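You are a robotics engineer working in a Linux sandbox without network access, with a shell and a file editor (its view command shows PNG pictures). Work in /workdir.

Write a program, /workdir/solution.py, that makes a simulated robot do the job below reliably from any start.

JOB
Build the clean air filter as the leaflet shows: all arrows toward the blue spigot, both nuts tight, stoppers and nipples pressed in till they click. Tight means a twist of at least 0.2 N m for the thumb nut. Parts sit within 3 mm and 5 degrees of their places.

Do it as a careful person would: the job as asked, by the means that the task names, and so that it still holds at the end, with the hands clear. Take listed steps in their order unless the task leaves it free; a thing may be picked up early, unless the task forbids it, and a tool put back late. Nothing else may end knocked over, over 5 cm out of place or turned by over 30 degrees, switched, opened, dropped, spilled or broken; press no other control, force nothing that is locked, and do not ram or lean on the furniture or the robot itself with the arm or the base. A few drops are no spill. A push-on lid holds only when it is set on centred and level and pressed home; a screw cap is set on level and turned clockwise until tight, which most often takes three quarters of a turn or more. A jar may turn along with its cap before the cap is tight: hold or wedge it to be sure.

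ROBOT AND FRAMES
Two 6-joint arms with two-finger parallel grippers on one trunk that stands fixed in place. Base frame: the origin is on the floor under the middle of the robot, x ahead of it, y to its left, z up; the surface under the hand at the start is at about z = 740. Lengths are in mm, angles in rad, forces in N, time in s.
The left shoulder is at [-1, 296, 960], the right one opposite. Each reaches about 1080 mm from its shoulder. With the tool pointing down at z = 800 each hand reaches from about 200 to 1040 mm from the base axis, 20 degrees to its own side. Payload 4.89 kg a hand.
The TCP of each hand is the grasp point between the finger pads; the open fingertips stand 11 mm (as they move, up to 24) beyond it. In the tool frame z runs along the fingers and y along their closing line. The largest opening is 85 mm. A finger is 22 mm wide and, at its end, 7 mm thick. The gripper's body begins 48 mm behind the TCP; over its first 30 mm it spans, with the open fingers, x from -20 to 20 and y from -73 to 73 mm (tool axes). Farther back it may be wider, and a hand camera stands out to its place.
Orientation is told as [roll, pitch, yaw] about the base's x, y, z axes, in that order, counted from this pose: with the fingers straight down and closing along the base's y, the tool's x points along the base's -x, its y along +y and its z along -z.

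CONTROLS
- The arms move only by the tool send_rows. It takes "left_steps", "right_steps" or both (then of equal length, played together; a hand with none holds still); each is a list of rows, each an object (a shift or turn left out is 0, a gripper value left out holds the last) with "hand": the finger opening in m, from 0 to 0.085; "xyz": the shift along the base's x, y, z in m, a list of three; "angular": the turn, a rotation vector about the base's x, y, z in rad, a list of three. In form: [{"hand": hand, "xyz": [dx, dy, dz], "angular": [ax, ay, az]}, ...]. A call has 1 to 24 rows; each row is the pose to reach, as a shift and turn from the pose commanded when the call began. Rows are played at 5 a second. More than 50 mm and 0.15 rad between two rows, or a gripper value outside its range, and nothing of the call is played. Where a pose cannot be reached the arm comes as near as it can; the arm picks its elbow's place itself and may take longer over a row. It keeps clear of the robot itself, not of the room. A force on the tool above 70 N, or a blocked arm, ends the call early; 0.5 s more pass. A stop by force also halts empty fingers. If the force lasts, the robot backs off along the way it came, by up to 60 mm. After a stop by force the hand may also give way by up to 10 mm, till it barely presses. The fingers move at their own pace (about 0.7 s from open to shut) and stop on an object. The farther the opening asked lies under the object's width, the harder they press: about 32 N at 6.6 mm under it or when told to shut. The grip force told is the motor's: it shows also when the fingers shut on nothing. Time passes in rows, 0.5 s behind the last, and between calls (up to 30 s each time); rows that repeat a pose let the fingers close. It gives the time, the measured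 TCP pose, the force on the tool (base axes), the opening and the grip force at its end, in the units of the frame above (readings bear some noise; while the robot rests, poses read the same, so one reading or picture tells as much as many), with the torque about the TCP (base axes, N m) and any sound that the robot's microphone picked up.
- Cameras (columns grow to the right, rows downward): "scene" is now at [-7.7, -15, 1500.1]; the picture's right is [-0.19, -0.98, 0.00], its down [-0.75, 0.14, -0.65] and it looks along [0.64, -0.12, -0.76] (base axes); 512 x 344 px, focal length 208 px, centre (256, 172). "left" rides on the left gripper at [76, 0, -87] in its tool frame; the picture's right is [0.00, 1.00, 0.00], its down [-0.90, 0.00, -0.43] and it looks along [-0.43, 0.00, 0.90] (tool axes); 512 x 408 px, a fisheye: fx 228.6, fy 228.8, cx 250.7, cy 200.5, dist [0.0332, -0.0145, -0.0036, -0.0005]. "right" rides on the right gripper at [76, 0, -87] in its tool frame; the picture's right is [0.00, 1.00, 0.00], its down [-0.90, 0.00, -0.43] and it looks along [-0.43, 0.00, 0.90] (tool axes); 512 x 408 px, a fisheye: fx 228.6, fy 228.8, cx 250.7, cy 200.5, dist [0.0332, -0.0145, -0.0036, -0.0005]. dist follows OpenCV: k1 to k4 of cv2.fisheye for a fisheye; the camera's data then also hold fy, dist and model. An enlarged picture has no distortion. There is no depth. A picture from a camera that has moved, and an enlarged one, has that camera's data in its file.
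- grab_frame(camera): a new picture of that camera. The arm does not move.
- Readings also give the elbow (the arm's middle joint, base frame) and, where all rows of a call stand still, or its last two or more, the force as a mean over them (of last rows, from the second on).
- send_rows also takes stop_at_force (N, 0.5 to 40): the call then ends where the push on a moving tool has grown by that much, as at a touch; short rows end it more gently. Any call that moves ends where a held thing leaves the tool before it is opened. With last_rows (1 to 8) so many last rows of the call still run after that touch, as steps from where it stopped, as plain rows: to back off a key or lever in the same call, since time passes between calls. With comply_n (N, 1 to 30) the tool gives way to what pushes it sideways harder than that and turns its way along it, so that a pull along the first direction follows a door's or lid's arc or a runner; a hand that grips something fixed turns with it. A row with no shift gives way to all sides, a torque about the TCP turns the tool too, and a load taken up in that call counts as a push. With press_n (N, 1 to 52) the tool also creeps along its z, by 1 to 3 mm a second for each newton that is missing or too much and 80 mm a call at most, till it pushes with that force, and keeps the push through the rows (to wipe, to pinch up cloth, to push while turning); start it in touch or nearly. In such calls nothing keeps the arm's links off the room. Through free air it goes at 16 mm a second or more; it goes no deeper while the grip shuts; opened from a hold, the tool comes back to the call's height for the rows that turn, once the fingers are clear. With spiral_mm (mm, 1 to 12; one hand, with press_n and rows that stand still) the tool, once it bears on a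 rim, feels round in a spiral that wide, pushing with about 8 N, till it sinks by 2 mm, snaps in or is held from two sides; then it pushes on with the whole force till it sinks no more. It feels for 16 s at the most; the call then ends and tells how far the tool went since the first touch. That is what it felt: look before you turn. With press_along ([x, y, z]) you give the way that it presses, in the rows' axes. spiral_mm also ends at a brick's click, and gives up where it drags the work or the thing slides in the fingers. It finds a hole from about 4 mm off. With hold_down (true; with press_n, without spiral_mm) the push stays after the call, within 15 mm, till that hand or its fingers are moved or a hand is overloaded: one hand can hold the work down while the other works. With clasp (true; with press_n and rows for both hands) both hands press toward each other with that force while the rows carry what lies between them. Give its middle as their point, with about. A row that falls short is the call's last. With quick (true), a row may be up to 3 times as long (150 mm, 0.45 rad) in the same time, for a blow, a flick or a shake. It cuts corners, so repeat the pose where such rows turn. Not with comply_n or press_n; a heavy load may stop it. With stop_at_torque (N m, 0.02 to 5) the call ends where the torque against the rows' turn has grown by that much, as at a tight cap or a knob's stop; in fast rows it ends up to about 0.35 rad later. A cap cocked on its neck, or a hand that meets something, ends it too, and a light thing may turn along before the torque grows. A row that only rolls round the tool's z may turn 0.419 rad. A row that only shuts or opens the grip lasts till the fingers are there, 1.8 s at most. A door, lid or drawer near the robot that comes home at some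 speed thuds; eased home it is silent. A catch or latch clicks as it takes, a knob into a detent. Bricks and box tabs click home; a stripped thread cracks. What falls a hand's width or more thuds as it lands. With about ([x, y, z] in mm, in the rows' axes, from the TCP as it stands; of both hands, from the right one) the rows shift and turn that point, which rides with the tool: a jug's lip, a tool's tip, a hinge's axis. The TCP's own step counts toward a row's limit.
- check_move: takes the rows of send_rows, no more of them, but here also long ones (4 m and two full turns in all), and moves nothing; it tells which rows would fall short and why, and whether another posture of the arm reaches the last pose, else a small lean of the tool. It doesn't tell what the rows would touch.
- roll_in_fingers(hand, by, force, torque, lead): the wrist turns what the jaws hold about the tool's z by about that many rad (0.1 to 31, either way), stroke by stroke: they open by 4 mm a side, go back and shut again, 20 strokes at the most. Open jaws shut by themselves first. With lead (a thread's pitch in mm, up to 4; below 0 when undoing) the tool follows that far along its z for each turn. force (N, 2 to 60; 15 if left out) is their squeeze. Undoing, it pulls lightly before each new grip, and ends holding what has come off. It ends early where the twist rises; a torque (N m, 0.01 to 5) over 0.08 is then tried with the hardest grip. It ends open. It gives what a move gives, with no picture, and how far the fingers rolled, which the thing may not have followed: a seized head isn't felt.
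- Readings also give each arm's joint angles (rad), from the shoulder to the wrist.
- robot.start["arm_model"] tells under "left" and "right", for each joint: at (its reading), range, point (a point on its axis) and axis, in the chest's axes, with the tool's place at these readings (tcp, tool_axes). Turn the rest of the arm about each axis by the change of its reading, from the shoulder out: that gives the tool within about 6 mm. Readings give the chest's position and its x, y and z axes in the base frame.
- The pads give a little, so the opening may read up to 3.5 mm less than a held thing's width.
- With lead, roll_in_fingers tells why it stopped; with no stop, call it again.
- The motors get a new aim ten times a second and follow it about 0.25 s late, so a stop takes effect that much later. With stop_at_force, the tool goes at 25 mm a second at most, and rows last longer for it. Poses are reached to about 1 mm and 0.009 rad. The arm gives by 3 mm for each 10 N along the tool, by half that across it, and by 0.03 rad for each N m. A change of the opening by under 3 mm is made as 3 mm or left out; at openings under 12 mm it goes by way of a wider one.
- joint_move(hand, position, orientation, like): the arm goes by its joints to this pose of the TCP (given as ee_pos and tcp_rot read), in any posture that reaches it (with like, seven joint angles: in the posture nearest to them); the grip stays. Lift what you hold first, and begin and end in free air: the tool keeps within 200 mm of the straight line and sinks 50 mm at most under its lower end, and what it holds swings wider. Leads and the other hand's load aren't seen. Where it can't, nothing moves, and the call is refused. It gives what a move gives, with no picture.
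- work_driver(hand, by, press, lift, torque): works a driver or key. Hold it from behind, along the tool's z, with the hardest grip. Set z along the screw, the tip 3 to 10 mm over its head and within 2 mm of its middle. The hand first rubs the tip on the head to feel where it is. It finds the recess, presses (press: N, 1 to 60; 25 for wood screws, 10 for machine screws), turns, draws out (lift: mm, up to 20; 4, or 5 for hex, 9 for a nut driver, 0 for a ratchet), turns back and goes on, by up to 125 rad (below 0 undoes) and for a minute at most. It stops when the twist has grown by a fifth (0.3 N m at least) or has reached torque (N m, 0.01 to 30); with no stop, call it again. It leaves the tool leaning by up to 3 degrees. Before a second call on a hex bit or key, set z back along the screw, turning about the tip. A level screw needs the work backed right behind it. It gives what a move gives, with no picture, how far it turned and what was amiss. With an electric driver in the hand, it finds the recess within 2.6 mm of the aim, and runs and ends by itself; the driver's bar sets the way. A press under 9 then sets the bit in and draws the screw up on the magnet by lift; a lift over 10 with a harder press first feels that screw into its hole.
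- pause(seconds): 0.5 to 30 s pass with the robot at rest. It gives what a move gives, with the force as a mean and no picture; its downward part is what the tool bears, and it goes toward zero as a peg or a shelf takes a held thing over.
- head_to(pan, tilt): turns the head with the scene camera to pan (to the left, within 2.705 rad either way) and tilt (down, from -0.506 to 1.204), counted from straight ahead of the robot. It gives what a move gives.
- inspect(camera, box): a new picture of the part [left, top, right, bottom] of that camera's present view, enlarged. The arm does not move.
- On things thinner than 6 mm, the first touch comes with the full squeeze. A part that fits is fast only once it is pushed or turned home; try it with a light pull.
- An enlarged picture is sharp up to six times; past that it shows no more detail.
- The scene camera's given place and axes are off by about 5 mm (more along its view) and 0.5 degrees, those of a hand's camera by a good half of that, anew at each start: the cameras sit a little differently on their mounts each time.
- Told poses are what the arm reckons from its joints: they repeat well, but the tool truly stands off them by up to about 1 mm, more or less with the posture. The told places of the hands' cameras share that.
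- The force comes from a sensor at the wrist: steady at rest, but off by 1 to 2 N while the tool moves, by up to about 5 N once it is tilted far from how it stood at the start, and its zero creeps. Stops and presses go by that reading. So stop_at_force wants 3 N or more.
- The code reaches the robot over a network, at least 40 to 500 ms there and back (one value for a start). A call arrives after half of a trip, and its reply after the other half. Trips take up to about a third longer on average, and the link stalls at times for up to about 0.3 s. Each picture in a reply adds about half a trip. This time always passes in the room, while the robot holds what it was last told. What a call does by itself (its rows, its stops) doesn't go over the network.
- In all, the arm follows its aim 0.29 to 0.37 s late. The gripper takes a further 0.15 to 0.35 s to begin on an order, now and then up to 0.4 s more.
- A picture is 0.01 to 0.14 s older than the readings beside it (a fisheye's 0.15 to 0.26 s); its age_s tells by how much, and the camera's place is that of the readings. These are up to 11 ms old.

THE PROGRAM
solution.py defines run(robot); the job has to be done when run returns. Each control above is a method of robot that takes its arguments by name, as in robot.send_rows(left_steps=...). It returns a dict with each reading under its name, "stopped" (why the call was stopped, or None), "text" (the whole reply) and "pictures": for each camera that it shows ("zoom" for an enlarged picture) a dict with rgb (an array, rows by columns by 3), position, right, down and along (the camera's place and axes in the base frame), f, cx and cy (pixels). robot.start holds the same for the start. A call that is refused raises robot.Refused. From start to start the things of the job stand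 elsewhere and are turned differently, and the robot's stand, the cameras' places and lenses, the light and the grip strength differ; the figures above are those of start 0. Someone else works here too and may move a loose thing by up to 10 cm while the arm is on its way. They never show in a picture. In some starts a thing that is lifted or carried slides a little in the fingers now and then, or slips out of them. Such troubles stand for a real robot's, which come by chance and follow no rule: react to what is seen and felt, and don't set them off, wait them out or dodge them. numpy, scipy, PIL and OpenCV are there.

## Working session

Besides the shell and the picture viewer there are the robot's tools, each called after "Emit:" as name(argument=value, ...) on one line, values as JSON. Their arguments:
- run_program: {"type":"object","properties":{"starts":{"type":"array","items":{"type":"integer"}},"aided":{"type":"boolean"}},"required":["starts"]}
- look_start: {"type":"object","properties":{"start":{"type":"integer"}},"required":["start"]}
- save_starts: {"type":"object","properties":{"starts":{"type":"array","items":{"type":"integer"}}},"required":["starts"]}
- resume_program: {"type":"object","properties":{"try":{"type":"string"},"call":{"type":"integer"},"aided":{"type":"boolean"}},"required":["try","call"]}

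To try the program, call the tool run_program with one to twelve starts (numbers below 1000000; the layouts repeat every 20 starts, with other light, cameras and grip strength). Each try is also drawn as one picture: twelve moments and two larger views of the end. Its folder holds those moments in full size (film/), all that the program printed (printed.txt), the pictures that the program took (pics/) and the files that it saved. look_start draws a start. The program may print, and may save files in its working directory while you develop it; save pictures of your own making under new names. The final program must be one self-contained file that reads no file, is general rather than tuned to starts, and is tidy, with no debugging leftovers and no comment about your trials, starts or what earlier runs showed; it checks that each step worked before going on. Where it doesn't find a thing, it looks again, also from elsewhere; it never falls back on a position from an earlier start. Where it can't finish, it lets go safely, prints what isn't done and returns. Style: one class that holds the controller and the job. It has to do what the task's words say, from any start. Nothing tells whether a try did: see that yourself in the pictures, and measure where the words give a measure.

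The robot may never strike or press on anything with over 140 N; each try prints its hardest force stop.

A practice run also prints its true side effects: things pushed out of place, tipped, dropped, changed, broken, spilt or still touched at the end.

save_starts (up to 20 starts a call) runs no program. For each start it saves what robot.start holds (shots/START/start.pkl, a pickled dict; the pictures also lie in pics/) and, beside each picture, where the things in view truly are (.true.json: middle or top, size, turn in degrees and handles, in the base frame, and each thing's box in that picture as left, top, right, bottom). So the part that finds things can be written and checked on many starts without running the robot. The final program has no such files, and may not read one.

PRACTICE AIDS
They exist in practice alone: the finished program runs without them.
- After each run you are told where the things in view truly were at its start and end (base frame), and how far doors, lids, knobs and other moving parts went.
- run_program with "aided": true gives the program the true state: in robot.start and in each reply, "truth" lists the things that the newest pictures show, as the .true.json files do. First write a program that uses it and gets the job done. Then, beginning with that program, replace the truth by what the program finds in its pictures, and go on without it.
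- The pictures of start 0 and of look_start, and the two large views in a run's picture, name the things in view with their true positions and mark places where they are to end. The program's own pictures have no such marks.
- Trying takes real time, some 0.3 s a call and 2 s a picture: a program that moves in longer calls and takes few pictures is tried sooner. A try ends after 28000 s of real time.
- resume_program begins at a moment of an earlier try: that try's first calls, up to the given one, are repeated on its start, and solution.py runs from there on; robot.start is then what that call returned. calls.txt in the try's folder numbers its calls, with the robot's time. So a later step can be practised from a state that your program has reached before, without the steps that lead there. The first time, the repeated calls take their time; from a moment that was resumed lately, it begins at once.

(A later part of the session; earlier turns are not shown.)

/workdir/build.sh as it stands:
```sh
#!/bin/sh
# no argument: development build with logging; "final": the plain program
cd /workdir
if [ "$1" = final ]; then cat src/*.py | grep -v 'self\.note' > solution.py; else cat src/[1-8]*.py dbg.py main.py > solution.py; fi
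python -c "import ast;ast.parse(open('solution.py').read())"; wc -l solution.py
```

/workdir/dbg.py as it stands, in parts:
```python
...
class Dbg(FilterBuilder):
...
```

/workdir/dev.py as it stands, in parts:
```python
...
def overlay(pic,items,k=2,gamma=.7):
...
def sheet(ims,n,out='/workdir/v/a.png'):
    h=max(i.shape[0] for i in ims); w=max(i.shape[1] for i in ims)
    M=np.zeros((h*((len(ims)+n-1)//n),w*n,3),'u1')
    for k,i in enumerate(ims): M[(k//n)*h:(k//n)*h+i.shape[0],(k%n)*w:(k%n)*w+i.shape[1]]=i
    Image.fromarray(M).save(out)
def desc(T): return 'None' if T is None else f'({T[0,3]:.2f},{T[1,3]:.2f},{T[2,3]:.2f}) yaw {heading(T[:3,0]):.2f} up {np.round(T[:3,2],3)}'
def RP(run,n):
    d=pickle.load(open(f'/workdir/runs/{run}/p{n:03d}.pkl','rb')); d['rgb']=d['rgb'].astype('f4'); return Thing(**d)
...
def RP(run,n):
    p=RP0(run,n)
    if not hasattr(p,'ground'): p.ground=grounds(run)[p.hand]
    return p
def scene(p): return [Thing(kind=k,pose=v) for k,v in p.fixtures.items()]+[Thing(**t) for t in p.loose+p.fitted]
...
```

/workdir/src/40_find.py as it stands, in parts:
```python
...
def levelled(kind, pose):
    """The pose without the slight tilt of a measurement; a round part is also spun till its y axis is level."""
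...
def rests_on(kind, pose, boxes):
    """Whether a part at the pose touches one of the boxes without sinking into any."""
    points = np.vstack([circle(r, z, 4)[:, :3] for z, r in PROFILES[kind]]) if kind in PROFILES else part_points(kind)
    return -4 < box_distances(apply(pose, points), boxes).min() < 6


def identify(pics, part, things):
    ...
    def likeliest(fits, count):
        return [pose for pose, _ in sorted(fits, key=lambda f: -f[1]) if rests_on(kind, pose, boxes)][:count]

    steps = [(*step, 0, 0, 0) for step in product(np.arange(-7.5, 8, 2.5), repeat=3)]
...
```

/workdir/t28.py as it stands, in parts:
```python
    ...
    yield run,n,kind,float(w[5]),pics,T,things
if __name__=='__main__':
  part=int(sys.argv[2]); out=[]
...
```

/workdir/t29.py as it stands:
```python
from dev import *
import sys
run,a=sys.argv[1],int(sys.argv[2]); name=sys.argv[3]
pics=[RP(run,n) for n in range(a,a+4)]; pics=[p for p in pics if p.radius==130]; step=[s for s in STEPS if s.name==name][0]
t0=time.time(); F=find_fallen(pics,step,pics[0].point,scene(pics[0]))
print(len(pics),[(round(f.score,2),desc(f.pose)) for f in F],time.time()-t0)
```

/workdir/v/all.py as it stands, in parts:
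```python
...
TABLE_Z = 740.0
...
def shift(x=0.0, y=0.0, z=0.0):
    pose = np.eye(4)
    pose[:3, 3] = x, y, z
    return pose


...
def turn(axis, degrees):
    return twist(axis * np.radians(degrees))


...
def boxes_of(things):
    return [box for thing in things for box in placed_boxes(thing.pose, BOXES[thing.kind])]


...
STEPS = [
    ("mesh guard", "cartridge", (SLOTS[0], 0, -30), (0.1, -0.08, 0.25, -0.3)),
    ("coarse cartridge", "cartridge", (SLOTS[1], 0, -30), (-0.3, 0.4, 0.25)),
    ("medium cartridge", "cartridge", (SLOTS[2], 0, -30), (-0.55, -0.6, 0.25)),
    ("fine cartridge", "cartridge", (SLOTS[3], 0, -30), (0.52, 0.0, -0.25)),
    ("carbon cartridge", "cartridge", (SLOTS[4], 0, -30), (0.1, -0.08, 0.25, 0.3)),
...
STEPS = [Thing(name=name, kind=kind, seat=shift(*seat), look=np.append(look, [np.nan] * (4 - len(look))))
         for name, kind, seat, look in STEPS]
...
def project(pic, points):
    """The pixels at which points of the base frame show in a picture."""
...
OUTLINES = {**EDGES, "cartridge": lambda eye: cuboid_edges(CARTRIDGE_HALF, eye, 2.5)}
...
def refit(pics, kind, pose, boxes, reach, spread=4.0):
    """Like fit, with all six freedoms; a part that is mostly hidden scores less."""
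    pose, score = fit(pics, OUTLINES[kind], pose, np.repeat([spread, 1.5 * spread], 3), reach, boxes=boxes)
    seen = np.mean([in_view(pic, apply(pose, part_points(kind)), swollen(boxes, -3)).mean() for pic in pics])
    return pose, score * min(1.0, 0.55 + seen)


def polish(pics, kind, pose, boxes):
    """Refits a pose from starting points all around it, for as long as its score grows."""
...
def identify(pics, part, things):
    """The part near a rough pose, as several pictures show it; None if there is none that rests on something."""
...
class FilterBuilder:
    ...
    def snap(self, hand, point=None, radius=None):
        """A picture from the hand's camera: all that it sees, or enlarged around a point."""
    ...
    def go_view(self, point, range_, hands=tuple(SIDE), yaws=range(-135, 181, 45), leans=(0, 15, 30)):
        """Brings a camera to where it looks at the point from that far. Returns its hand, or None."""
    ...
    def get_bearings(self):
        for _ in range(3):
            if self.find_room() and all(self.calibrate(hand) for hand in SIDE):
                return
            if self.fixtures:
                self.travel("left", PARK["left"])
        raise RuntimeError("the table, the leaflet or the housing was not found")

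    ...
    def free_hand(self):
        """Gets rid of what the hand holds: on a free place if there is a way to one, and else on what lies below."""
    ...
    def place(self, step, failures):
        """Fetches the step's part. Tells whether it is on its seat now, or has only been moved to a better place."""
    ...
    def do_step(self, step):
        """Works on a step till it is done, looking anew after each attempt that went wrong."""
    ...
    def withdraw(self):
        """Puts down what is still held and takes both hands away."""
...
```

```bash
cd /workdir && cat > t30.py <<'E'
from dev import *
run='016_start506'
T=shift(433.6,243.95,748)@turn(Y,-90)
ims=[]
for ns in (range(30,34),range(34,38)):
    pics=[RP(run,n) for n in ns]; things=scene(pics[0]); op=boxes_of(t for t in things if t.kind!='cover')
    for Q in (T,T@turn(X,90)):
        P,s=refit(pics,'cartridge',Q,op,3.0); print(desc(P),s,[round(refit([p],'cartridge',P,op,1,.7)[1],2) for p in pics])
    P,s=polish(pics,'cartridge',T,op); print('polish',desc(P),s)
    r=identify(pics,Thing(kind='cartridge',pose=shift(436.4,239.4,760.5)@turn(X,-119)@turn(Z,90)),things); print(r and (r.score,desc(r.pose)))
    for p in pics:
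        im=overlay(p,[(OUTLINES['cartridge'],P)],2); c=(project(p,T[:3,3])*2).astype(int); h=190 if p.radius>100 else 380
        ims.append(cv2.resize(np.pad(im,((h,h),(h,h),(0,0)))[c[1]:c[1]+2*h,c[0]:c[0]+2*h],(380,380)))
sheet(ims,4)
E
python t30.py
```

```text
(433.66,244.91,746.18) yaw -76.39 up [-1.    0.    0.03] 0.6279717430333712 [0.7, 0.78, 0.66, 0.84]
(431.84,244.26,751.74) yaw -149.32 up [ 0.01 -1.   -0.02] 0.5160355762950334 [0.56, 0.6, 0.56, 0.65]
polish (434.11,243.75,748.27) yaw -17.69 up [-1.   -0.01  0.01] 0.7819450210569042
(np.float64(0.6664403287956381), '(436.42,239.37,760.54) yaw -89.43 up [-0.    0.87 -0.49]')
(433.88,243.69,748.54) yaw 15.23 up [-1.    0.    0.01] 0.6631678079620259 [0.77, 0.75, 0.86, 0.84]
(434.81,241.61,742.95) yaw -163.49 up [ 0.   -1.   -0.05] 0.46100076287846853 [0.52, 0.51, 0.54, 0.57]
polish (433.88,243.69,748.54) yaw 14.31 up [-1.    0.    0.01] 0.6629581358793935
(np.float64(0.8204053822239139), '(433.88,243.69,748.54) yaw 15.49 up [-1.  0. -0.]')
```

View /workdir/v/a.png

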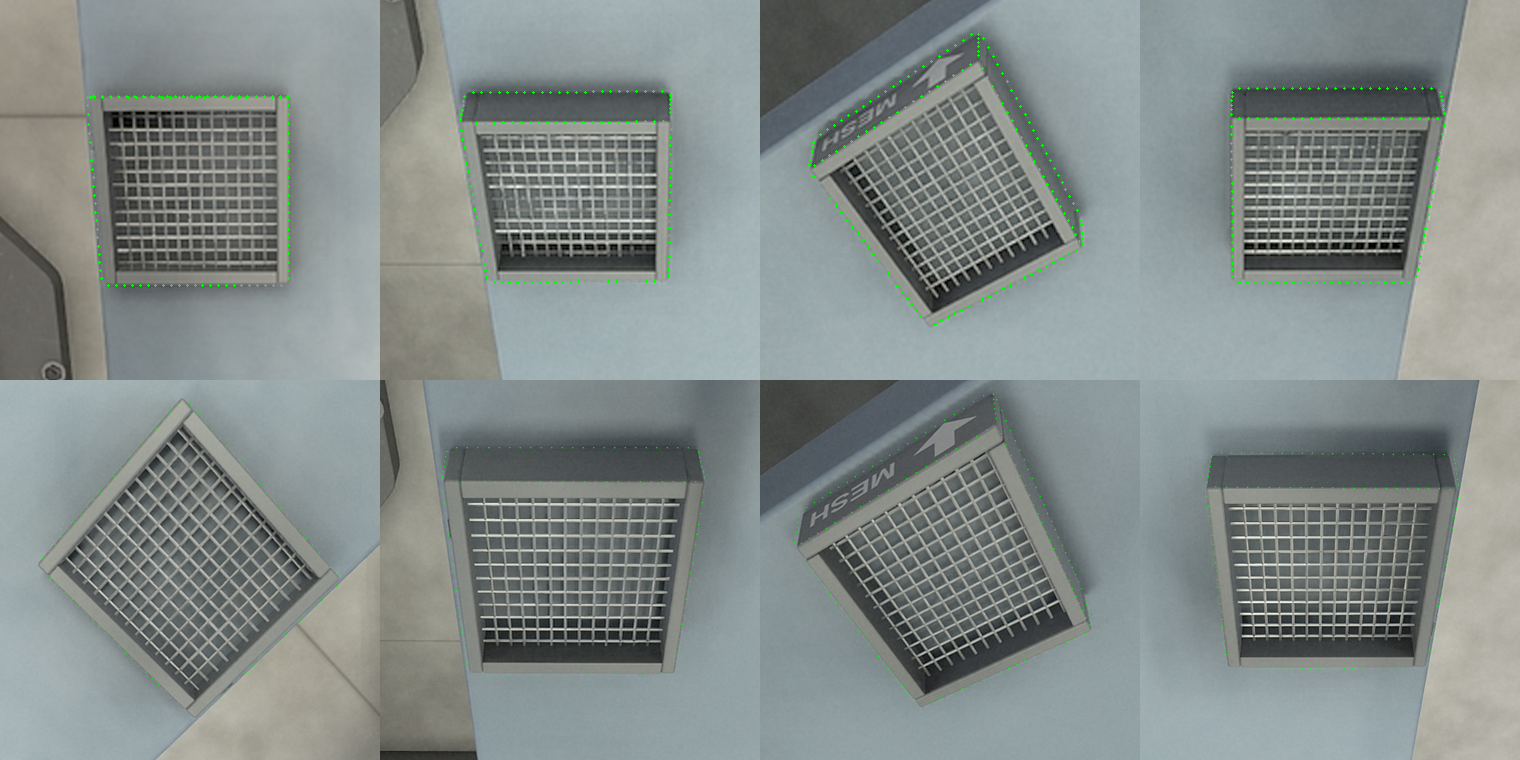

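```bash
cd /workdir && python - <<'E'
def sub(f,a,b):
    s=open(f).read(); assert s.count(a)==1,(f,a,s.count(a)); open(f,'w').write(s.replace(a,b))
sub('src/40_find.py','''        return [pose for pose, _ in sorted(fits, key=lambda f: -f[1]) if rests_on(kind, pose, boxes)][:count]
''','''        ranked = sorted(fits, key=lambda f: -f[1] - 0.08 * (np.abs(levelled(kind, f[0])[2, :3]).max() > 0.999))
        return [pose for pose, _ in ranked if rests_on(kind, pose, boxes)][:count]
''')
E
python t29.py 016_start506 30 "mesh guard"
cp main.py main_std.py
cat > main.py <<'E'
DROP={'cover':(1,1)}
def run(robot):
    b=Dbg(robot); b.drop={}; b.rng=np.random.default_rng(int(robot.start['pictures']['left']['rgb'][200:210,250].sum()))
    try:
        b.get_bearings()
        for st in STEPS[:8]: b.do_step(st)
        st=STEPS[8]; b.drop=dict(DROP)
        try: b.place(st,0)
        except RuntimeError as e: b.p('dropped',e)
        b.free_hand(); pt=np.array([*b.lost_at[:2],TABLE_Z+30]); b.p('COVERVIEWS',b.n+1,pt)
        sides = [(range(-135, 181, 45), (0, 15, 30))] + [((yaw, yaw - 30, yaw + 30), (30, 15)) for yaw in (-120, 0, 120)]
        for yaws,leans in sides:
            if hand:=b.go_view(pt,300,yaws=yaws,leans=leans): b.snap(hand); b.snap(hand,pt,220); b.snap(hand,pt,130)
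        b.withdraw()
    except Exception: b.p(_tb.format_exc()); print(_tb.format_exc()[-400:])
    b.p('END t',b.state['time_s'],'fitted',len(b.fitted),'cpu',_time.process_time())
E
cp main.py main_cover.py; ./build.sh
```

```text
4 [(np.float64(0.67), '(436.42,239.37,760.54) yaw 90.57 up [-0.    0.87 -0.49]'), (np.float64(0.6), '(433.37,249.51,767.56) yaw 90.35 up [-0.01  0.15 -0.99]'), (np.float64(0.65), '(436.40,253.04,750.95) yaw -84.95 up [-0.01  1.    0.  ]')] 43.480109453201294
1866 solution.py
```

Emit:
run_program(starts=[612,613,614,615,616,617,618,619,600,602,604,607], aided=true)

```text
start 612: the program ran to its end; ended at 480 s after 236 calls; force stops 0; side effects: none; picture: runs/017_start612/film.png
truly, at the start (base frame, mm): filter housing middle [600.0, -180.0, 783.0], turned -90.0 degrees; mesh guard middle [618.0, -610.0, 770.0], turned -156.0 degrees; coarse cartridge middle [576.0, 249.0, 770.0], turned 3.0 degrees; medium cartridge middle [662.0, -513.0, 770.0], turned -170.0 degrees; fine cartridge middle [710.0, 37.0, 770.0], turned 65.0 degrees; carbon cartridge middle [549.0, -474.0, 770.0], turned -125.0 degrees; absolute cartridge middle [734.0, 104.0, 770.0], turned -14.0 degrees; safety cartridge middle [420.0, -531.0, 770.0], turned -64.0 degrees; flow straightener middle [446.0, 7.0, 770.0], turned -90.0 degrees; housing cover middle [402.0, -262.0, 755.0], turned 88.0 degrees; blanking stopper middle [331.0, -219.0, 748.0], turned -164.0 degrees; blanking stopper middle [530.0, -360.0, 748.0], turned -70.0 degrees; pressure nipple middle [726.0, -452.0, 748.0], turned 66.0 degrees; pressure nipple middle [532.0, -135.0, 748.0], turned 48.0 degrees; blanking stopper middle [471.0, -459.0, 748.0], turned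 -64.0 degrees; thumb nut middle [707.0, -138.0, 747.0], turned 175.0 degrees
truly, at the end (base frame, mm): filter housing middle [600.0, -180.0, 783.0], turned -90.0 degrees; mesh guard middle [600.0, -47.0, 778.0], turned -90.0 degrees; coarse cartridge middle [600.0, -85.0, 778.0], turned -90.0 degrees; medium cartridge middle [600.0, -123.0, 778.0], turned -90.0 degrees; fine cartridge middle [600.0, -161.0, 778.0], turned -90.0 degrees; carbon cartridge middle [600.0, -199.0, 778.0], turned -90.0 degrees; absolute cartridge middle [600.0, -237.0, 778.0], turned -90.0 degrees; safety cartridge middle [600.0, -275.0, 778.0], turned -90.0 degrees; flow straightener middle [600.0, -313.0, 778.0], turned -90.0 degrees; housing cover middle [515.0, -205.0, 808.0], turned -144.0 degrees; blanking stopper middle [331.0, -219.0, 748.0], turned -164.0 degrees; blanking stopper middle [530.0, -360.0, 748.0], turned -70.0 degrees; pressure nipple middle [726.0, -452.0, 748.0], turned 66.0 degrees; pressure nipple middle [532.0, -135.0, 748.0], turned 48.0 degrees; blanking stopper middle [471.0, -459.0, 748.0], turned -64.0 degrees; thumb nut middle [707.0, -138.0, 747.0], turned 175.0 degrees
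coarse cartridge: stopped in row 7 (right hand): the held thing left the tool; the commanded pose is now the measured one

start 613: the program ran to its end; ended at 426 s after 225 calls; force stops 0; side effects: none; picture: runs/017_start613/film.png
truly, at the start (base frame, mm): filter housing middle [608.0, -176.0, 783.0], turned -87.0 degrees; mesh guard middle [623.0, -583.0, 770.0], turned -72.0 degrees; coarse cartridge middle [688.0, 84.0, 770.0], turned 51.0 degrees; medium cartridge middle [669.0, -471.0, 770.0], turned 31.0 degrees; fine cartridge middle [512.0, 129.0, 770.0], turned 82.0 degrees; carbon cartridge middle [361.0, -448.0, 770.0], turned 1.0 degrees; absolute cartridge middle [500.0, 15.0, 770.0], turned -49.0 degrees; safety cartridge middle [510.0, -545.0, 770.0], turned -128.0 degrees; flow straightener middle [580.0, 117.0, 770.0], turned -16.0 degrees; housing cover middle [394.0, -202.0, 755.0], turned -88.0 degrees; blanking stopper middle [458.0, -433.0, 748.0], turned -175.0 degrees; blanking stopper middle [434.0, 55.0, 748.0], turned 0.0 degrees; pressure nipple middle [367.0, 61.0, 748.0], turned -85.0 degrees; pressure nipple middle [538.0, 233.0, 748.0], turned 10.0 degrees; blanking stopper middle [488.0, -320.0, 748.0], turned 12.0 degrees; thumb nut middle [697.0, -69.0, 747.0], turned 53.0 degrees
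truly, at the end (base frame, mm): filter housing middle [608.0, -176.0, 783.0], turned -87.0 degrees; mesh guard middle [603.0, -43.0, 778.0], turned -87.0 degrees; coarse cartridge middle [605.0, -81.0, 778.0], turned -87.0 degrees; medium cartridge middle [606.0, -118.0, 778.0], turned -87.0 degrees; fine cartridge middle [607.0, -157.0, 778.0], turned -87.0 degrees; carbon cartridge middle [609.0, -194.0, 778.0], turned -88.0 degrees; absolute cartridge middle [611.0, -232.0, 778.0], turned -88.0 degrees; safety cartridge middle [612.0, -270.0, 778.0], turned -87.0 degrees; flow straightener middle [614.0, -308.0, 778.0], turned -87.0 degrees; housing cover middle [453.0, -193.0, 765.0], turned -90.0 degrees; blanking stopper middle [458.0, -433.0, 748.0], turned -175.0 degrees; blanking stopper middle [434.0, 55.0, 748.0], turned 0.0 degrees; pressure nipple middle [367.0, 61.0, 748.0], turned -85.0 degrees; pressure nipple middle [538.0, 233.0, 748.0], turned 10.0 degrees; blanking stopper middle [487.0, -318.0, 748.0], turned 102.0 degrees; thumb nut middle [697.0, -69.0, 747.0], turned 53.0 degrees

start 614: the program ran to its end; ended at 403 s after 217 calls; force stops 0; side effects: none; picture: runs/017_start614/film.png
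truly, at the start (base frame, mm): filter housing middle [700.0, -80.0, 783.0], turned -90.0 degrees; mesh guard middle [612.0, -315.0, 770.0], turned -46.0 degrees; coarse cartridge middle [556.0, 185.0, 770.0], turned 74.0 degrees; medium cartridge middle [798.0, -294.0, 770.0], turned -174.0 degrees; fine cartridge middle [513.0, 233.0, 770.0], turned -88.0 degrees; carbon cartridge middle [832.0, -529.0, 770.0], turned 31.0 degrees; absolute cartridge middle [606.0, 295.0, 770.0], turned 122.0 degrees; safety cartridge middle [669.0, -391.0, 770.0], turned -139.0 degrees; flow straightener middle [614.0, 230.0, 770.0], turned 92.0 degrees; housing cover middle [500.0, -80.0, 755.0], turned -90.0 degrees; blanking stopper middle [433.0, -225.0, 748.0], turned -24.0 degrees; blanking stopper middle [741.0, 192.0, 748.0], turned 148.0 degrees; pressure nipple middle [465.0, -376.0, 748.0], turned 90.0 degrees; pressure nipple middle [525.0, -315.0, 748.0], turned 18.0 degrees; blanking stopper middle [821.0, -139.0, 748.0], turned -117.0 degrees; thumb nut middle [571.0, 124.0, 747.0], turned 179.0 degrees
truly, at the end (base frame, mm): filter housing middle [700.0, -80.0, 783.0], turned -90.0 degrees; mesh guard middle [700.0, 53.0, 778.0], turned -90.0 degrees; coarse cartridge middle [700.0, 15.0, 778.0], turned -90.0 degrees; medium cartridge middle [700.0, -23.0, 778.0], turned -90.0 degrees; fine cartridge middle [700.0, -61.0, 778.0], turned -90.0 degrees; carbon cartridge middle [700.0, -99.0, 778.0], turned -90.0 degrees; absolute cartridge middle [700.0, -137.0, 778.0], turned -90.0 degrees; safety cartridge middle [700.0, -175.0, 778.0], turned -90.0 degrees; flow straightener middle [700.0, -213.0, 778.0], turned -90.0 degrees; housing cover middle [500.0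, -82.0, 755.0], turned -90.0 degrees; blanking stopper middle [741.0, 192.0, 748.0], turned 148.0 degrees; pressure nipple middle [465.0, -376.0, 748.0], turned 90.0 degrees; pressure nipple middle [525.0, -315.0, 748.0], turned 18.0 degrees; blanking stopper middle [821.0, -139.0, 748.0], turned -117.0 degrees; thumb nut middle [571.0, 124.0, 747.0], turned 179.0 degrees; thumb nut middle [529.0, -378.0, 747.0], turned 110.0 degrees

start 615: the program ran to its end; ended at 467 s after 231 calls; force stops 0; side effects: fb plug1 on the floor; picture: runs/017_start615/film.png
truly, at the start (base frame, mm): filter housing middle [750.0, -80.0, 783.0], turned -90.0 degrees; mesh guard middle [858.0, -232.0, 770.0], turned 177.0 degrees; coarse cartridge middle [752.0, 386.0, 770.0], turned 62.0 degrees; medium cartridge middle [608.0, -306.0, 770.0], turned -68.0 degrees; fine cartridge middle [788.0, 280.0, 770.0], turned -3.0 degrees; carbon cartridge middle [850.0, -138.0, 770.0], turned 66.0 degrees; absolute cartridge middle [629.0, 64.0, 770.0], turned -71.0 degrees; safety cartridge middle [843.0, -391.0, 770.0], turned -106.0 degrees; flow straightener middle [662.0, 184.0, 770.0], turned 0.0 degrees; housing cover middle [540.0, -62.0, 755.0], turned -90.0 degrees; blanking stopper middle [629.0, -254.0, 748.0], turned 103.0 degrees; blanking stopper middle [677.0, -221.0, 748.0], turned -105.0 degrees; pressure nipple middle [521.0, 187.0, 748.0], turned 161.0 degrees; thumb nut middle [563.0, 266.0, 747.0], turned -43.0 degrees; thumb nut middle [526.0, -344.0, 747.0], turned 99.0 degrees; parts block middle [642.0, -80.0, 748.0], turned -90.0 degrees
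truly, at the end (base frame, mm): filter housing middle [750.0, -80.0, 783.0], turned -90.0 degrees; mesh guard middle [750.0, 53.0, 778.0], turned -90.0 degrees; coarse cartridge middle [750.0, 15.0, 778.0], turned -90.0 degrees; medium cartridge middle [750.0, -24.0, 778.0], turned -90.0 degrees; fine cartridge middle [750.0, -61.0, 778.0], turned -90.0 degrees; carbon cartridge middle [750.0, -99.0, 778.0], turned -90.0 degrees; absolute cartridge middle [750.0, -137.0, 778.0], turned -90.0 degrees; safety cartridge middle [750.0, -175.0, 778.0], turned -90.0 degrees; flow straightener middle [750.0, -213.0, 778.0], turned -90.0 degrees; housing cover middle [683.0, -74.0, 768.0], turned -90.0 degrees; blanking stopper middle [629.0, -254.0, 748.0], turned 103.0 degrees; blanking stopper middle [-8.0, -517.0, 8.0], turned 26.0 degrees; pressure nipple middle [836.0, -41.0, 748.0], turned 137.0 degrees; pressure nipple middle [521.0, 187.0, 748.0], turned 161.0 degrees; blanking stopper middle [853.0, 22.0, 748.0], turned -159.0 degrees; thumb nut middle [563.0, 266.0, 747.0], turned -43.0 degrees

start 616: the program ran to its end; ended at 672 s after 272 calls; force stops 0; side effects: none; picture: runs/017_start616/film.png
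truly, at the start (base frame, mm): filter housing middle [700.0, -80.0, 783.0], turned -90.0 degrees; mesh guard middle [709.0, -452.0, 770.0], turned -17.0 degrees; coarse cartridge middle [592.0, 128.0, 770.0], turned 157.0 degrees; medium cartridge middle [781.0, -105.0, 770.0], turned -176.0 degrees; fine cartridge middle [452.0, 261.0, 770.0], turned -28.0 degrees; carbon cartridge middle [592.0, -445.0, 770.0], turned -154.0 degrees; absolute cartridge middle [529.0, 203.0, 770.0], turned -47.0 degrees; safety cartridge middle [772.0, -382.0, 770.0], turned 164.0 degrees; flow straightener middle [745.0, 208.0, 770.0], turned -171.0 degrees; housing cover middle [482.0, -97.0, 755.0], turned -95.0 degrees; blanking stopper middle [696.0, 182.0, 748.0], turned -115.0 degrees; blanking stopper middle [787.0, 35.0, 748.0], turned -40.0 degrees; pressure nipple middle [556.0, -107.0, 748.0], turned 111.0 degrees; pressure nipple middle [627.0, 5.0, 748.0], turned -123.0 degrees; blanking stopper middle [659.0, -422.0, 748.0], turned -20.0 degrees; thumb nut middle [697.0, 374.0, 747.0], turned -146.0 degrees
truly, at the end (base frame, mm): filter housing middle [700.0, -80.0, 783.0], turned -90.0 degrees; mesh guard middle [700.0, 53.0, 778.0], turned -90.0 degrees; coarse cartridge middle [700.0, 15.0, 778.0], turned -90.0 degrees; medium cartridge middle [700.0, -23.0, 778.0], turned -90.0 degrees; fine cartridge middle [700.0, -61.0, 778.0], turned -90.0 degrees; carbon cartridge middle [700.0, -99.0, 778.0], turned -90.0 degrees; absolute cartridge middle [700.0, -137.0, 778.0], turned -89.0 degrees; safety cartridge middle [700.0, -175.0, 778.0], turned -90.0 degrees; flow straightener middle [700.0, -213.0, 778.0], turned -90.0 degrees; housing cover middle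 [484.0, -97.0, 755.0], turned -96.0 degrees; blanking stopper middle [696.0, 182.0, 748.0], turned -115.0 degrees; blanking stopper middle [787.0, 35.0, 748.0], turned -40.0 degrees; pressure nipple middle [556.0, -107.0, 748.0], turned 111.0 degrees; pressure nipple middle [627.0, 5.0, 748.0], turned -123.0 degrees; blanking stopper middle [659.0, -422.0, 748.0], turned -20.0 degrees; thumb nut middle [697.0, 374.0, 747.0], turned -146.0 degrees
carbon cartridge: stopped in row 14 (right hand): the held thing left the tool; the commanded pose is now the measured one

start 617: the program ran to its end; ended at 506 s after 214 calls; force stops 0; side effects: none; picture: runs/017_start617/film.png
truly, at the start (base frame, mm): filter housing middle [737.0, -102.0, 783.0], turned -78.0 degrees; mesh guard middle [596.0, -370.0, 770.0], turned -171.0 degrees; coarse cartridge middle [821.0, 241.0, 770.0], turned -52.0 degrees; medium cartridge middle [811.0, -504.0, 770.0], turned 2.0 degrees; fine cartridge middle [697.0, 158.0, 770.0], turned -98.0 degrees; carbon cartridge middle [489.0, -566.0, 770.0], turned -160.0 degrees; absolute cartridge middle [524.0, 259.0, 770.0], turned 132.0 degrees; safety cartridge middle [563.0, -479.0, 770.0], turned 88.0 degrees; flow straightener middle [649.0, 244.0, 770.0], turned -95.0 degrees; housing cover middle [486.0, -135.0, 755.0], turned -78.0 degrees; blanking stopper middle [476.0, 96.0, 748.0], turned -47.0 degrees; blanking stopper middle [587.0, 57.0, 748.0], turned 7.0 degrees; pressure nipple middle [534.0, -375.0, 748.0], turned -68.0 degrees; pressure nipple middle [531.0, 98.0, 748.0], turned 106.0 degrees; blanking stopper middle [677.0, -389.0, 748.0], turned -172.0 degrees; thumb nut middle [565.0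, 175.0, 747.0], turned -125.0 degrees
truly, at the end (base frame, mm): filter housing middle [737.0, -102.0, 783.0], turned -78.0 degrees; mesh guard middle [709.0, 28.0, 778.0], turned -78.0 degrees; coarse cartridge middle [717.0, -9.0, 778.0], turned -78.0 degrees; medium cartridge middle [725.0, -47.0, 778.0], turned -78.0 degrees; fine cartridge middle [733.0, -83.0, 778.0], turned -78.0 degrees; carbon cartridge middle [741.0, -121.0, 778.0], turned -78.0 degrees; absolute cartridge middle [749.0, -158.0, 778.0], turned -78.0 degrees; safety cartridge middle [757.0, -195.0, 778.0], turned -78.0 degrees; flow straightener middle [765.0, -232.0, 778.0], turned -78.0 degrees; housing cover middle [486.0, -137.0, 755.0], turned -78.0 degrees; blanking stopper middle [476.0, 96.0, 748.0], turned -47.0 degrees; blanking stopper middle [587.0, 57.0, 748.0], turned 7.0 degrees; pressure nipple middle [531.0, 98.0, 748.0], turned 106.0 degrees; blanking stopper middle [677.0, -389.0, 748.0], turned -172.0 degrees; thumb nut middle [565.0, 175.0, 747.0], turned -125.0 degrees; thumb nut middle [517.0, -432.0, 747.0], turned -48.0 degrees

start 618: the program ran to its end; ended at 527 s after 237 calls; force stops 0; side effects: none; picture: runs/017_start618/film.png
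truly, at the start (base frame, mm): filter housing middle [750.0, -80.0, 783.0], turned -90.0 degrees; mesh guard middle [649.0, -249.0, 770.0], turned 58.0 degrees; coarse cartridge middle [708.0, 209.0, 770.0], turned -121.0 degrees; medium cartridge middle [666.0, -455.0, 770.0], turned 40.0 degrees; fine cartridge middle [621.0, 152.0, 770.0], turned -14.0 degrees; carbon cartridge middle [928.0, -365.0, 770.0], turned -94.0 degrees; absolute cartridge middle [857.0, 341.0, 770.0], turned 38.0 degrees; safety cartridge middle [905.0, -483.0, 770.0], turned 107.0 degrees; flow straightener middle [844.0, 114.0, 770.0], turned 40.0 degrees; housing cover middle [558.0, -111.0, 755.0], turned -90.0 degrees; blanking stopper middle [677.0, -132.0, 748.0], turned 1.0 degrees; blanking stopper middle [727.0, -365.0, 748.0], turned -7.0 degrees; pressure nipple middle [603.0, -440.0, 748.0], turned 73.0 degrees; pressure nipple middle [810.0, 216.0, 748.0], turned -57.0 degrees; blanking stopper middle [484.0, -82.0, 748.0], turned -39.0 degrees; thumb nut middle [488.0, 239.0, 747.0], turned -158.0 degrees
truly, at the end (base frame, mm): filter housing middle [750.0, -80.0, 783.0], turned -90.0 degrees; mesh guard middle [750.0, 53.0, 778.0], turned -90.0 degrees; coarse cartridge middle [750.0, 15.0, 778.0], turned -90.0 degrees; medium cartridge middle [750.0, -23.0, 778.0], turned -90.0 degrees; fine cartridge middle [750.0, -61.0, 778.0], turned -90.0 degrees; carbon cartridge middle [750.0, -99.0, 778.0], turned -90.0 degrees; absolute cartridge middle [750.0, -137.0, 778.0], turned -90.0 degrees; safety cartridge middle [750.0, -175.0, 778.0], turned -90.0 degrees; flow straightener middle [750.0, -213.0, 778.0], turned -91.0 degrees; housing cover middle [558.0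, -111.0, 755.0], turned -89.0 degrees; blanking stopper middle [677.0, -132.0, 748.0], turned 1.0 degrees; blanking stopper middle [727.0, -365.0, 748.0], turned -7.0 degrees; pressure nipple middle [603.0, -440.0, 748.0], turned 73.0 degrees; pressure nipple middle [810.0, 216.0, 748.0], turned -57.0 degrees; blanking stopper middle [484.0, -82.0, 748.0], turned -39.0 degrees; thumb nut middle [488.0, 239.0, 747.0], turned -158.0 degrees

start 619: the program ran to its end; ended at 465 s after 223 calls; force stops 0; side effects: none; picture: runs/017_start619/film.png
truly, at the start (base frame, mm): filter housing middle [700.0, -80.0, 783.0], turned -90.0 degrees; mesh guard middle [429.0, -154.0, 770.0], turned 19.0 degrees; coarse cartridge middle [742.0, 337.0, 770.0], turned 66.0 degrees; medium cartridge middle [841.0, -462.0, 770.0], turned 156.0 degrees; fine cartridge middle [651.0, 257.0, 770.0], turned 77.0 degrees; carbon cartridge middle [563.0, -470.0, 770.0], turned 125.0 degrees; absolute cartridge middle [574.0, 311.0, 770.0], turned -132.0 degrees; safety cartridge middle [467.0, -432.0, 770.0], turned -90.0 degrees; flow straightener middle [534.0, 236.0, 770.0], turned -6.0 degrees; housing cover middle [504.0, -163.0, 755.0], turned 90.0 degrees; blanking stopper middle [825.0, -186.0, 748.0], turned -1.0 degrees; blanking stopper middle [802.0, -225.0, 748.0], turned 116.0 degrees; pressure nipple middle [600.0, -329.0, 748.0], turned 85.0 degrees; pressure nipple middle [791.0, -106.0, 748.0], turned -100.0 degrees; blanking stopper middle [612.0, 65.0, 748.0], turned 88.0 degrees; thumb nut middle [546.0, 156.0, 747.0], turned 64.0 degrees
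truly, at the end (base frame, mm): filter housing middle [700.0, -80.0, 783.0], turned -90.0 degrees; mesh guard middle [700.0, 53.0, 778.0], turned -90.0 degrees; coarse cartridge middle [700.0, 15.0, 778.0], turned -90.0 degrees; medium cartridge middle [700.0, -23.0, 778.0], turned -89.0 degrees; fine cartridge middle [700.0, -61.0, 778.0], turned -90.0 degrees; carbon cartridge middle [700.0, -99.0, 778.0], turned -90.0 degrees; absolute cartridge middle [700.0, -137.0, 778.0], turned -90.0 degrees; safety cartridge middle [700.0, -175.0, 778.0], turned -90.0 degrees; flow straightener middle [700.0, -213.0, 778.0], turned -90.0 degrees; housing cover middle [532.0, -152.0, 766.0], turned 116.0 degrees; blanking stopper middle [825.0, -186.0, 748.0], turned -1.0 degrees; blanking stopper middle [802.0, -225.0, 748.0], turned 116.0 degrees; pressure nipple middle [601.0, -329.0, 748.0], turned -6.0 degrees; pressure nipple middle [791.0, -106.0, 748.0], turned -100.0 degrees; blanking stopper middle [612.0, 65.0, 748.0], turned 88.0 degrees; thumb nut middle [546.0, 156.0, 747.0], turned 64.0 degrees

start 600: the program ran to its end; ended at 448 s after 224 calls; force stops 0; side effects: none; picture: runs/017_start600/film.png
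truly, at the start (base frame, mm): filter housing middle [715.0, -126.0, 783.0], turned -90.0 degrees; mesh guard middle [809.0, -261.0, 770.0], turned -28.0 degrees; coarse cartridge middle [790.0, 159.0, 770.0], turned 138.0 degrees; medium cartridge middle [588.0, -523.0, 770.0], turned 95.0 degrees; fine cartridge middle [784.0, 252.0, 770.0], turned -85.0 degrees; carbon cartridge middle [615.0, -404.0, 770.0], turned -173.0 degrees; absolute cartridge middle [513.0, 101.0, 770.0], turned -88.0 degrees; safety cartridge middle [674.0, -450.0, 770.0], turned 40.0 degrees; flow straightener middle [629.0, 106.0, 770.0], turned -12.0 degrees; housing cover middle [514.0, -121.0, 755.0], turned -92.0 degrees; blanking stopper middle [487.0, -370.0, 748.0], turned -51.0 degrees; blanking stopper middle [874.0, -410.0, 748.0], turned -24.0 degrees; pressure nipple middle [547.0, -402.0, 748.0], turned 82.0 degrees; pressure nipple middle [610.0, 245.0, 748.0], turned 55.0 degrees; blanking stopper middle [504.0, -434.0, 748.0], turned -75.0 degrees; thumb nut middle [434.0, -132.0, 747.0], turned -75.0 degrees
truly, at the end (base frame, mm): filter housing middle [715.0, -126.0, 783.0], turned -90.0 degrees; mesh guard middle [715.0, 7.0, 778.0], turned -90.0 degrees; coarse cartridge middle [715.0, -31.0, 778.0], turned -90.0 degrees; medium cartridge middle [715.0, -69.0, 778.0], turned -90.0 degrees; fine cartridge middle [715.0, -106.0, 778.0], turned -90.0 degrees; carbon cartridge middle [714.0, -145.0, 778.0], turned -90.0 degrees; absolute cartridge middle [715.0, -183.0, 778.0], turned -90.0 degrees; safety cartridge middle [715.0, -221.0, 778.0], turned -90.0 degrees; flow straightener middle [715.0, -259.0, 778.0], turned -90.0 degrees; housing cover middle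 [645.0, -123.0, 760.0], turned -90.0 degrees; blanking stopper middle [487.0, -370.0, 748.0], turned -51.0 degrees; blanking stopper middle [874.0, -410.0, 748.0], turned -24.0 degrees; pressure nipple middle [547.0, -402.0, 748.0], turned 82.0 degrees; pressure nipple middle [610.0, 245.0, 748.0], turned 55.0 degrees; blanking stopper middle [504.0, -434.0, 748.0], turned -75.0 degrees; thumb nut middle [434.0, -132.0, 747.0], turned -75.0 degrees

start 602: the program ran to its end; ended at 406 s after 223 calls; force stops 0; side effects: none; picture: runs/017_start602/film.png
truly, at the start (base frame, mm): filter housing middle [700.0, -130.0, 783.0], turned -90.0 degrees; mesh guard middle [577.0, -301.0, 770.0], turned 120.0 degrees; coarse cartridge middle [704.0, 171.0, 770.0], turned -32.0 degrees; medium cartridge middle [498.0, -551.0, 770.0], turned 64.0 degrees; fine cartridge middle [858.0, 191.0, 770.0], turned 133.0 degrees; carbon cartridge middle [565.0, -422.0, 770.0], turned -108.0 degrees; absolute cartridge middle [504.0, 208.0, 770.0], turned -120.0 degrees; safety cartridge middle [714.0, -535.0, 770.0], turned 119.0 degrees; flow straightener middle [801.0, 6.0, 770.0], turned 169.0 degrees; housing cover middle [448.0, -222.0, 755.0], turned -87.0 degrees; blanking stopper middle [523.0, -44.0, 748.0], turned 149.0 degrees; blanking stopper middle [653.0, 124.0, 748.0], turned 4.0 degrees; pressure nipple middle [509.0, 46.0, 748.0], turned -135.0 degrees; pressure nipple middle [611.0, 85.0, 748.0], turned -84.0 degrees; blanking stopper middle [797.0, -239.0, 748.0], turned -135.0 degrees; thumb nut middle [565.0, 126.0, 747.0], turned 65.0 degrees
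truly, at the end (base frame, mm): filter housing middle [700.0, -130.0, 783.0], turned -90.0 degrees; mesh guard middle [700.0, 3.0, 778.0], turned -90.0 degrees; coarse cartridge middle [700.0, -35.0, 778.0], turned -90.0 degrees; medium cartridge middle [700.0, -73.0, 778.0], turned -90.0 degrees; fine cartridge middle [700.0, -111.0, 778.0], turned -90.0 degrees; carbon cartridge middle [700.0, -149.0, 778.0], turned -90.0 degrees; absolute cartridge middle [700.0, -187.0, 778.0], turned -90.0 degrees; safety cartridge middle [700.0, -225.0, 778.0], turned -90.0 degrees; flow straightener middle [700.0, -263.0, 778.0], turned -90.0 degrees; housing cover middle [534.0, -188.0, 766.0], turned -85.0 degrees; blanking stopper middle [523.0, -41.0, 748.0], turned -145.0 degrees; blanking stopper middle [653.0, 124.0, 748.0], turned 4.0 degrees; pressure nipple middle [509.0, 46.0, 748.0], turned -135.0 degrees; pressure nipple middle [611.0, 85.0, 748.0], turned -84.0 degrees; blanking stopper middle [797.0, -239.0, 748.0], turned -135.0 degrees; thumb nut middle [565.0, 126.0, 747.0], turned 65.0 degrees

start 604: the program ran to its end; ended at 499 s after 238 calls; force stops 0; side effects: none; picture: runs/017_start604/film.png
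truly, at the start (base frame, mm): filter housing middle [750.0, -80.0, 783.0], turned -90.0 degrees; mesh guard middle [626.0, -470.0, 770.0], turned 101.0 degrees; coarse cartridge middle [559.0, 196.0, 770.0], turned 53.0 degrees; medium cartridge middle [700.0, -407.0, 770.0], turned -28.0 degrees; fine cartridge middle [481.0, 72.0, 770.0], turned 118.0 degrees; carbon cartridge middle [692.0, -483.0, 770.0], turned -35.0 degrees; absolute cartridge middle [943.0, 332.0, 770.0], turned 58.0 degrees; safety cartridge middle [856.0, -341.0, 770.0], turned -162.0 degrees; flow straightener middle [839.0, -179.0, 770.0], turned 25.0 degrees; housing cover middle [535.0, -160.0, 755.0], turned 80.0 degrees; blanking stopper middle [693.0, -337.0, 748.0], turned 139.0 degrees; blanking stopper middle [618.0, 181.0, 748.0], turned 125.0 degrees; pressure nipple middle [642.0, -262.0, 748.0], turned 101.0 degrees; pressure nipple middle [731.0, 194.0, 748.0], turned 179.0 degrees; blanking stopper middle [855.0, -233.0, 748.0], turned 18.0 degrees; thumb nut middle [587.0, 318.0, 747.0], turned 57.0 degrees
truly, at the end (base frame, mm): filter housing middle [750.0, -80.0, 783.0], turned -90.0 degrees; mesh guard middle [750.0, 53.0, 778.0], turned -90.0 degrees; coarse cartridge middle [750.0, 15.0, 778.0], turned -90.0 degrees; medium cartridge middle [750.0, -23.0, 778.0], turned -90.0 degrees; fine cartridge middle [750.0, -62.0, 778.0], turned -90.0 degrees; carbon cartridge middle [750.0, -100.0, 778.0], turned -90.0 degrees; absolute cartridge middle [750.0, -137.0, 778.0], turned -90.0 degrees; safety cartridge middle [750.0, -175.0, 778.0], turned -90.0 degrees; flow straightener middle [750.0, -213.0, 778.0], turned -90.0 degrees; housing cover middle [634.0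, -120.0, 803.0], turned 177.0 degrees; blanking stopper middle [693.0, -337.0, 748.0], turned 139.0 degrees; blanking stopper middle [618.0, 181.0, 748.0], turned 125.0 degrees; pressure nipple middle [642.0, -262.0, 748.0], turned 101.0 degrees; pressure nipple middle [731.0, 194.0, 748.0], turned 179.0 degrees; thumb nut middle [587.0, 318.0, 747.0], turned 57.0 degrees; thumb nut middle [665.0, 96.0, 747.0], turned -37.0 degrees

start 607: the program ran to its end; ended at 426 s after 225 calls; force stops 0; side effects: none; picture: runs/017_start607/film.png
truly, at the start (base frame, mm): filter housing middle [700.0, -80.0, 783.0], turned -90.0 degrees; mesh guard middle [522.0, -398.0, 770.0], turned 81.0 degrees; coarse cartridge middle [545.0, 326.0, 770.0], turned -153.0 degrees; medium cartridge middle [838.0, -321.0, 770.0], turned 97.0 degrees; fine cartridge middle [587.0, 242.0, 770.0], turned -13.0 degrees; carbon cartridge middle [786.0, -201.0, 770.0], turned 79.0 degrees; absolute cartridge middle [504.0, 256.0, 770.0], turned -36.0 degrees; safety cartridge middle [679.0, -400.0, 770.0], turned 75.0 degrees; flow straightener middle [557.0, 121.0, 770.0], turned -107.0 degrees; housing cover middle [461.0, -90.0, 755.0], turned -90.0 degrees; blanking stopper middle [530.0, -132.0, 748.0], turned -91.0 degrees; blanking stopper middle [541.0, 72.0, 748.0], turned -18.0 degrees; pressure nipple middle [633.0, -30.0, 748.0], turned -73.0 degrees; pressure nipple middle [652.0, 240.0, 748.0], turned 156.0 degrees; blanking stopper middle [582.0, -519.0, 748.0], turned -136.0 degrees; thumb nut middle [805.0, 159.0, 747.0], turned -173.0 degrees
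truly, at the end (base frame, mm): filter housing middle [700.0, -80.0, 783.0], turned -90.0 degrees; mesh guard middle [700.0, 53.0, 778.0], turned -90.0 degrees; coarse cartridge middle [700.0, 15.0, 778.0], turned -90.0 degrees; medium cartridge middle [700.0, -23.0, 778.0], turned -90.0 degrees; fine cartridge middle [700.0, -61.0, 778.0], turned -90.0 degrees; carbon cartridge middle [700.0, -99.0, 778.0], turned -90.0 degrees; absolute cartridge middle [700.0, -137.0, 778.0], turned -90.0 degrees; safety cartridge middle [700.0, -175.0, 778.0], turned -90.0 degrees; flow straightener middle [700.0, -213.0, 778.0], turned -90.0 degrees; housing cover middle [477.0, -90.0, 755.0], turned -91.0 degrees; blanking stopper middle [530.0, -132.0, 748.0], turned -91.0 degrees; blanking stopper middle [541.0, 72.0, 748.0], turned -18.0 degrees; pressure nipple middle [633.0, -30.0, 748.0], turned -73.0 degrees; pressure nipple middle [652.0, 240.0, 748.0], turned 156.0 degrees; thumb nut middle [805.0, 159.0, 747.0], turned -173.0 degrees; thumb nut middle [607.0, -279.0, 747.0], turned 50.0 degrees
```

```bash
cd /workdir && cat > t31.py <<'E'
from dev import *
def coverruns():
    for f in sorted(glob.glob('runs/017_*/log.txt')):
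        for l in open(f):
            if l.startswith('COVERVIEWS'):
                run=f.split('/')[1]; n=int(l.split()[1]); N=len(glob.glob(f'runs/{run}/p*.pkl'))
                yield run,[RP(run,k) for k in range(n,N+1)]
if __name__=='__main__':
  ims=[]
  for run,ps in coverruns():
    t=[t for t in ps[0].truth if t['name']=='housing cover']; print(run,len(ps),t and {k:t[0][k] for k in('centre','yaw','tilt')})
    im=cv2.resize(overlay(ps[1],[],1),(400,400),interpolation=cv2.INTER_AREA); cv2.putText(im,run[-3:],(3,14),0,.5,(255,255,0)); ims.append(im)
  sheet(ims,4)
E
python t31.py; grep -h "TROUBLE" runs/017_*/log.txt | cut -c1-200
```

```text
017_start600 12 {'centre': [645.0, -123.0, 760.0], 'yaw': -90.0, 'tilt': 8}
017_start602 12 {'centre': [534.0, -188.0, 766.0], 'yaw': -85.0, 'tilt': 10}
017_start604 12 {'centre': [634.0, -120.0, 803.0], 'yaw': 177.0, 'tilt': 15}
017_start607 12 {'centre': [477.0, -90.0, 755.0], 'yaw': -91.0, 'tilt': 0}
017_start612 12 {'centre': [515.0, -205.0, 808.0], 'yaw': -144.0, 'tilt': 18}
017_start613 12 {'centre': [453.0, -193.0, 765.0], 'yaw': -90.0, 'tilt': 19}
017_start614 12 {'centre': [500.0, -82.0, 755.0], 'yaw': -90.0, 'tilt': 0}
017_start615 12 {'centre': [683.0, -74.0, 768.0], 'yaw': -90.0, 'tilt': 9}
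017_start616 12 {'centre': [484.0, -97.0, 755.0], 'yaw': -96.0, 'tilt': 0}
017_start617 12 {'centre': [486.0, -137.0, 755.0], 'yaw': -78.0, 'tilt': 0}
017_start618 12 {'centre': [558.0, -111.0, 755.0], 'yaw': -89.0, 'tilt': 0}
017_start619 12 {'centre': [532.0, -152.0, 766.0], 'yaw': 116.0, 'tilt': 8}
TROUBLE [28] #72 t163.7 coarse cartridge: stopped in row 7 (right hand): the held thing left the tool; the commanded pose is now the measured one; tool (583.5,126.5,867.1) yaw -119.6 up [ 0.  0. -1.] 
TROUBLE [40] #121 t289.6 carbon cartridge: stopped in row 14 (right hand): the held thing left the tool; the commanded pose is now the measured one; tool (683.5,-118.4,906.4) yaw 176.2 up [ 0.25 -0.02
```

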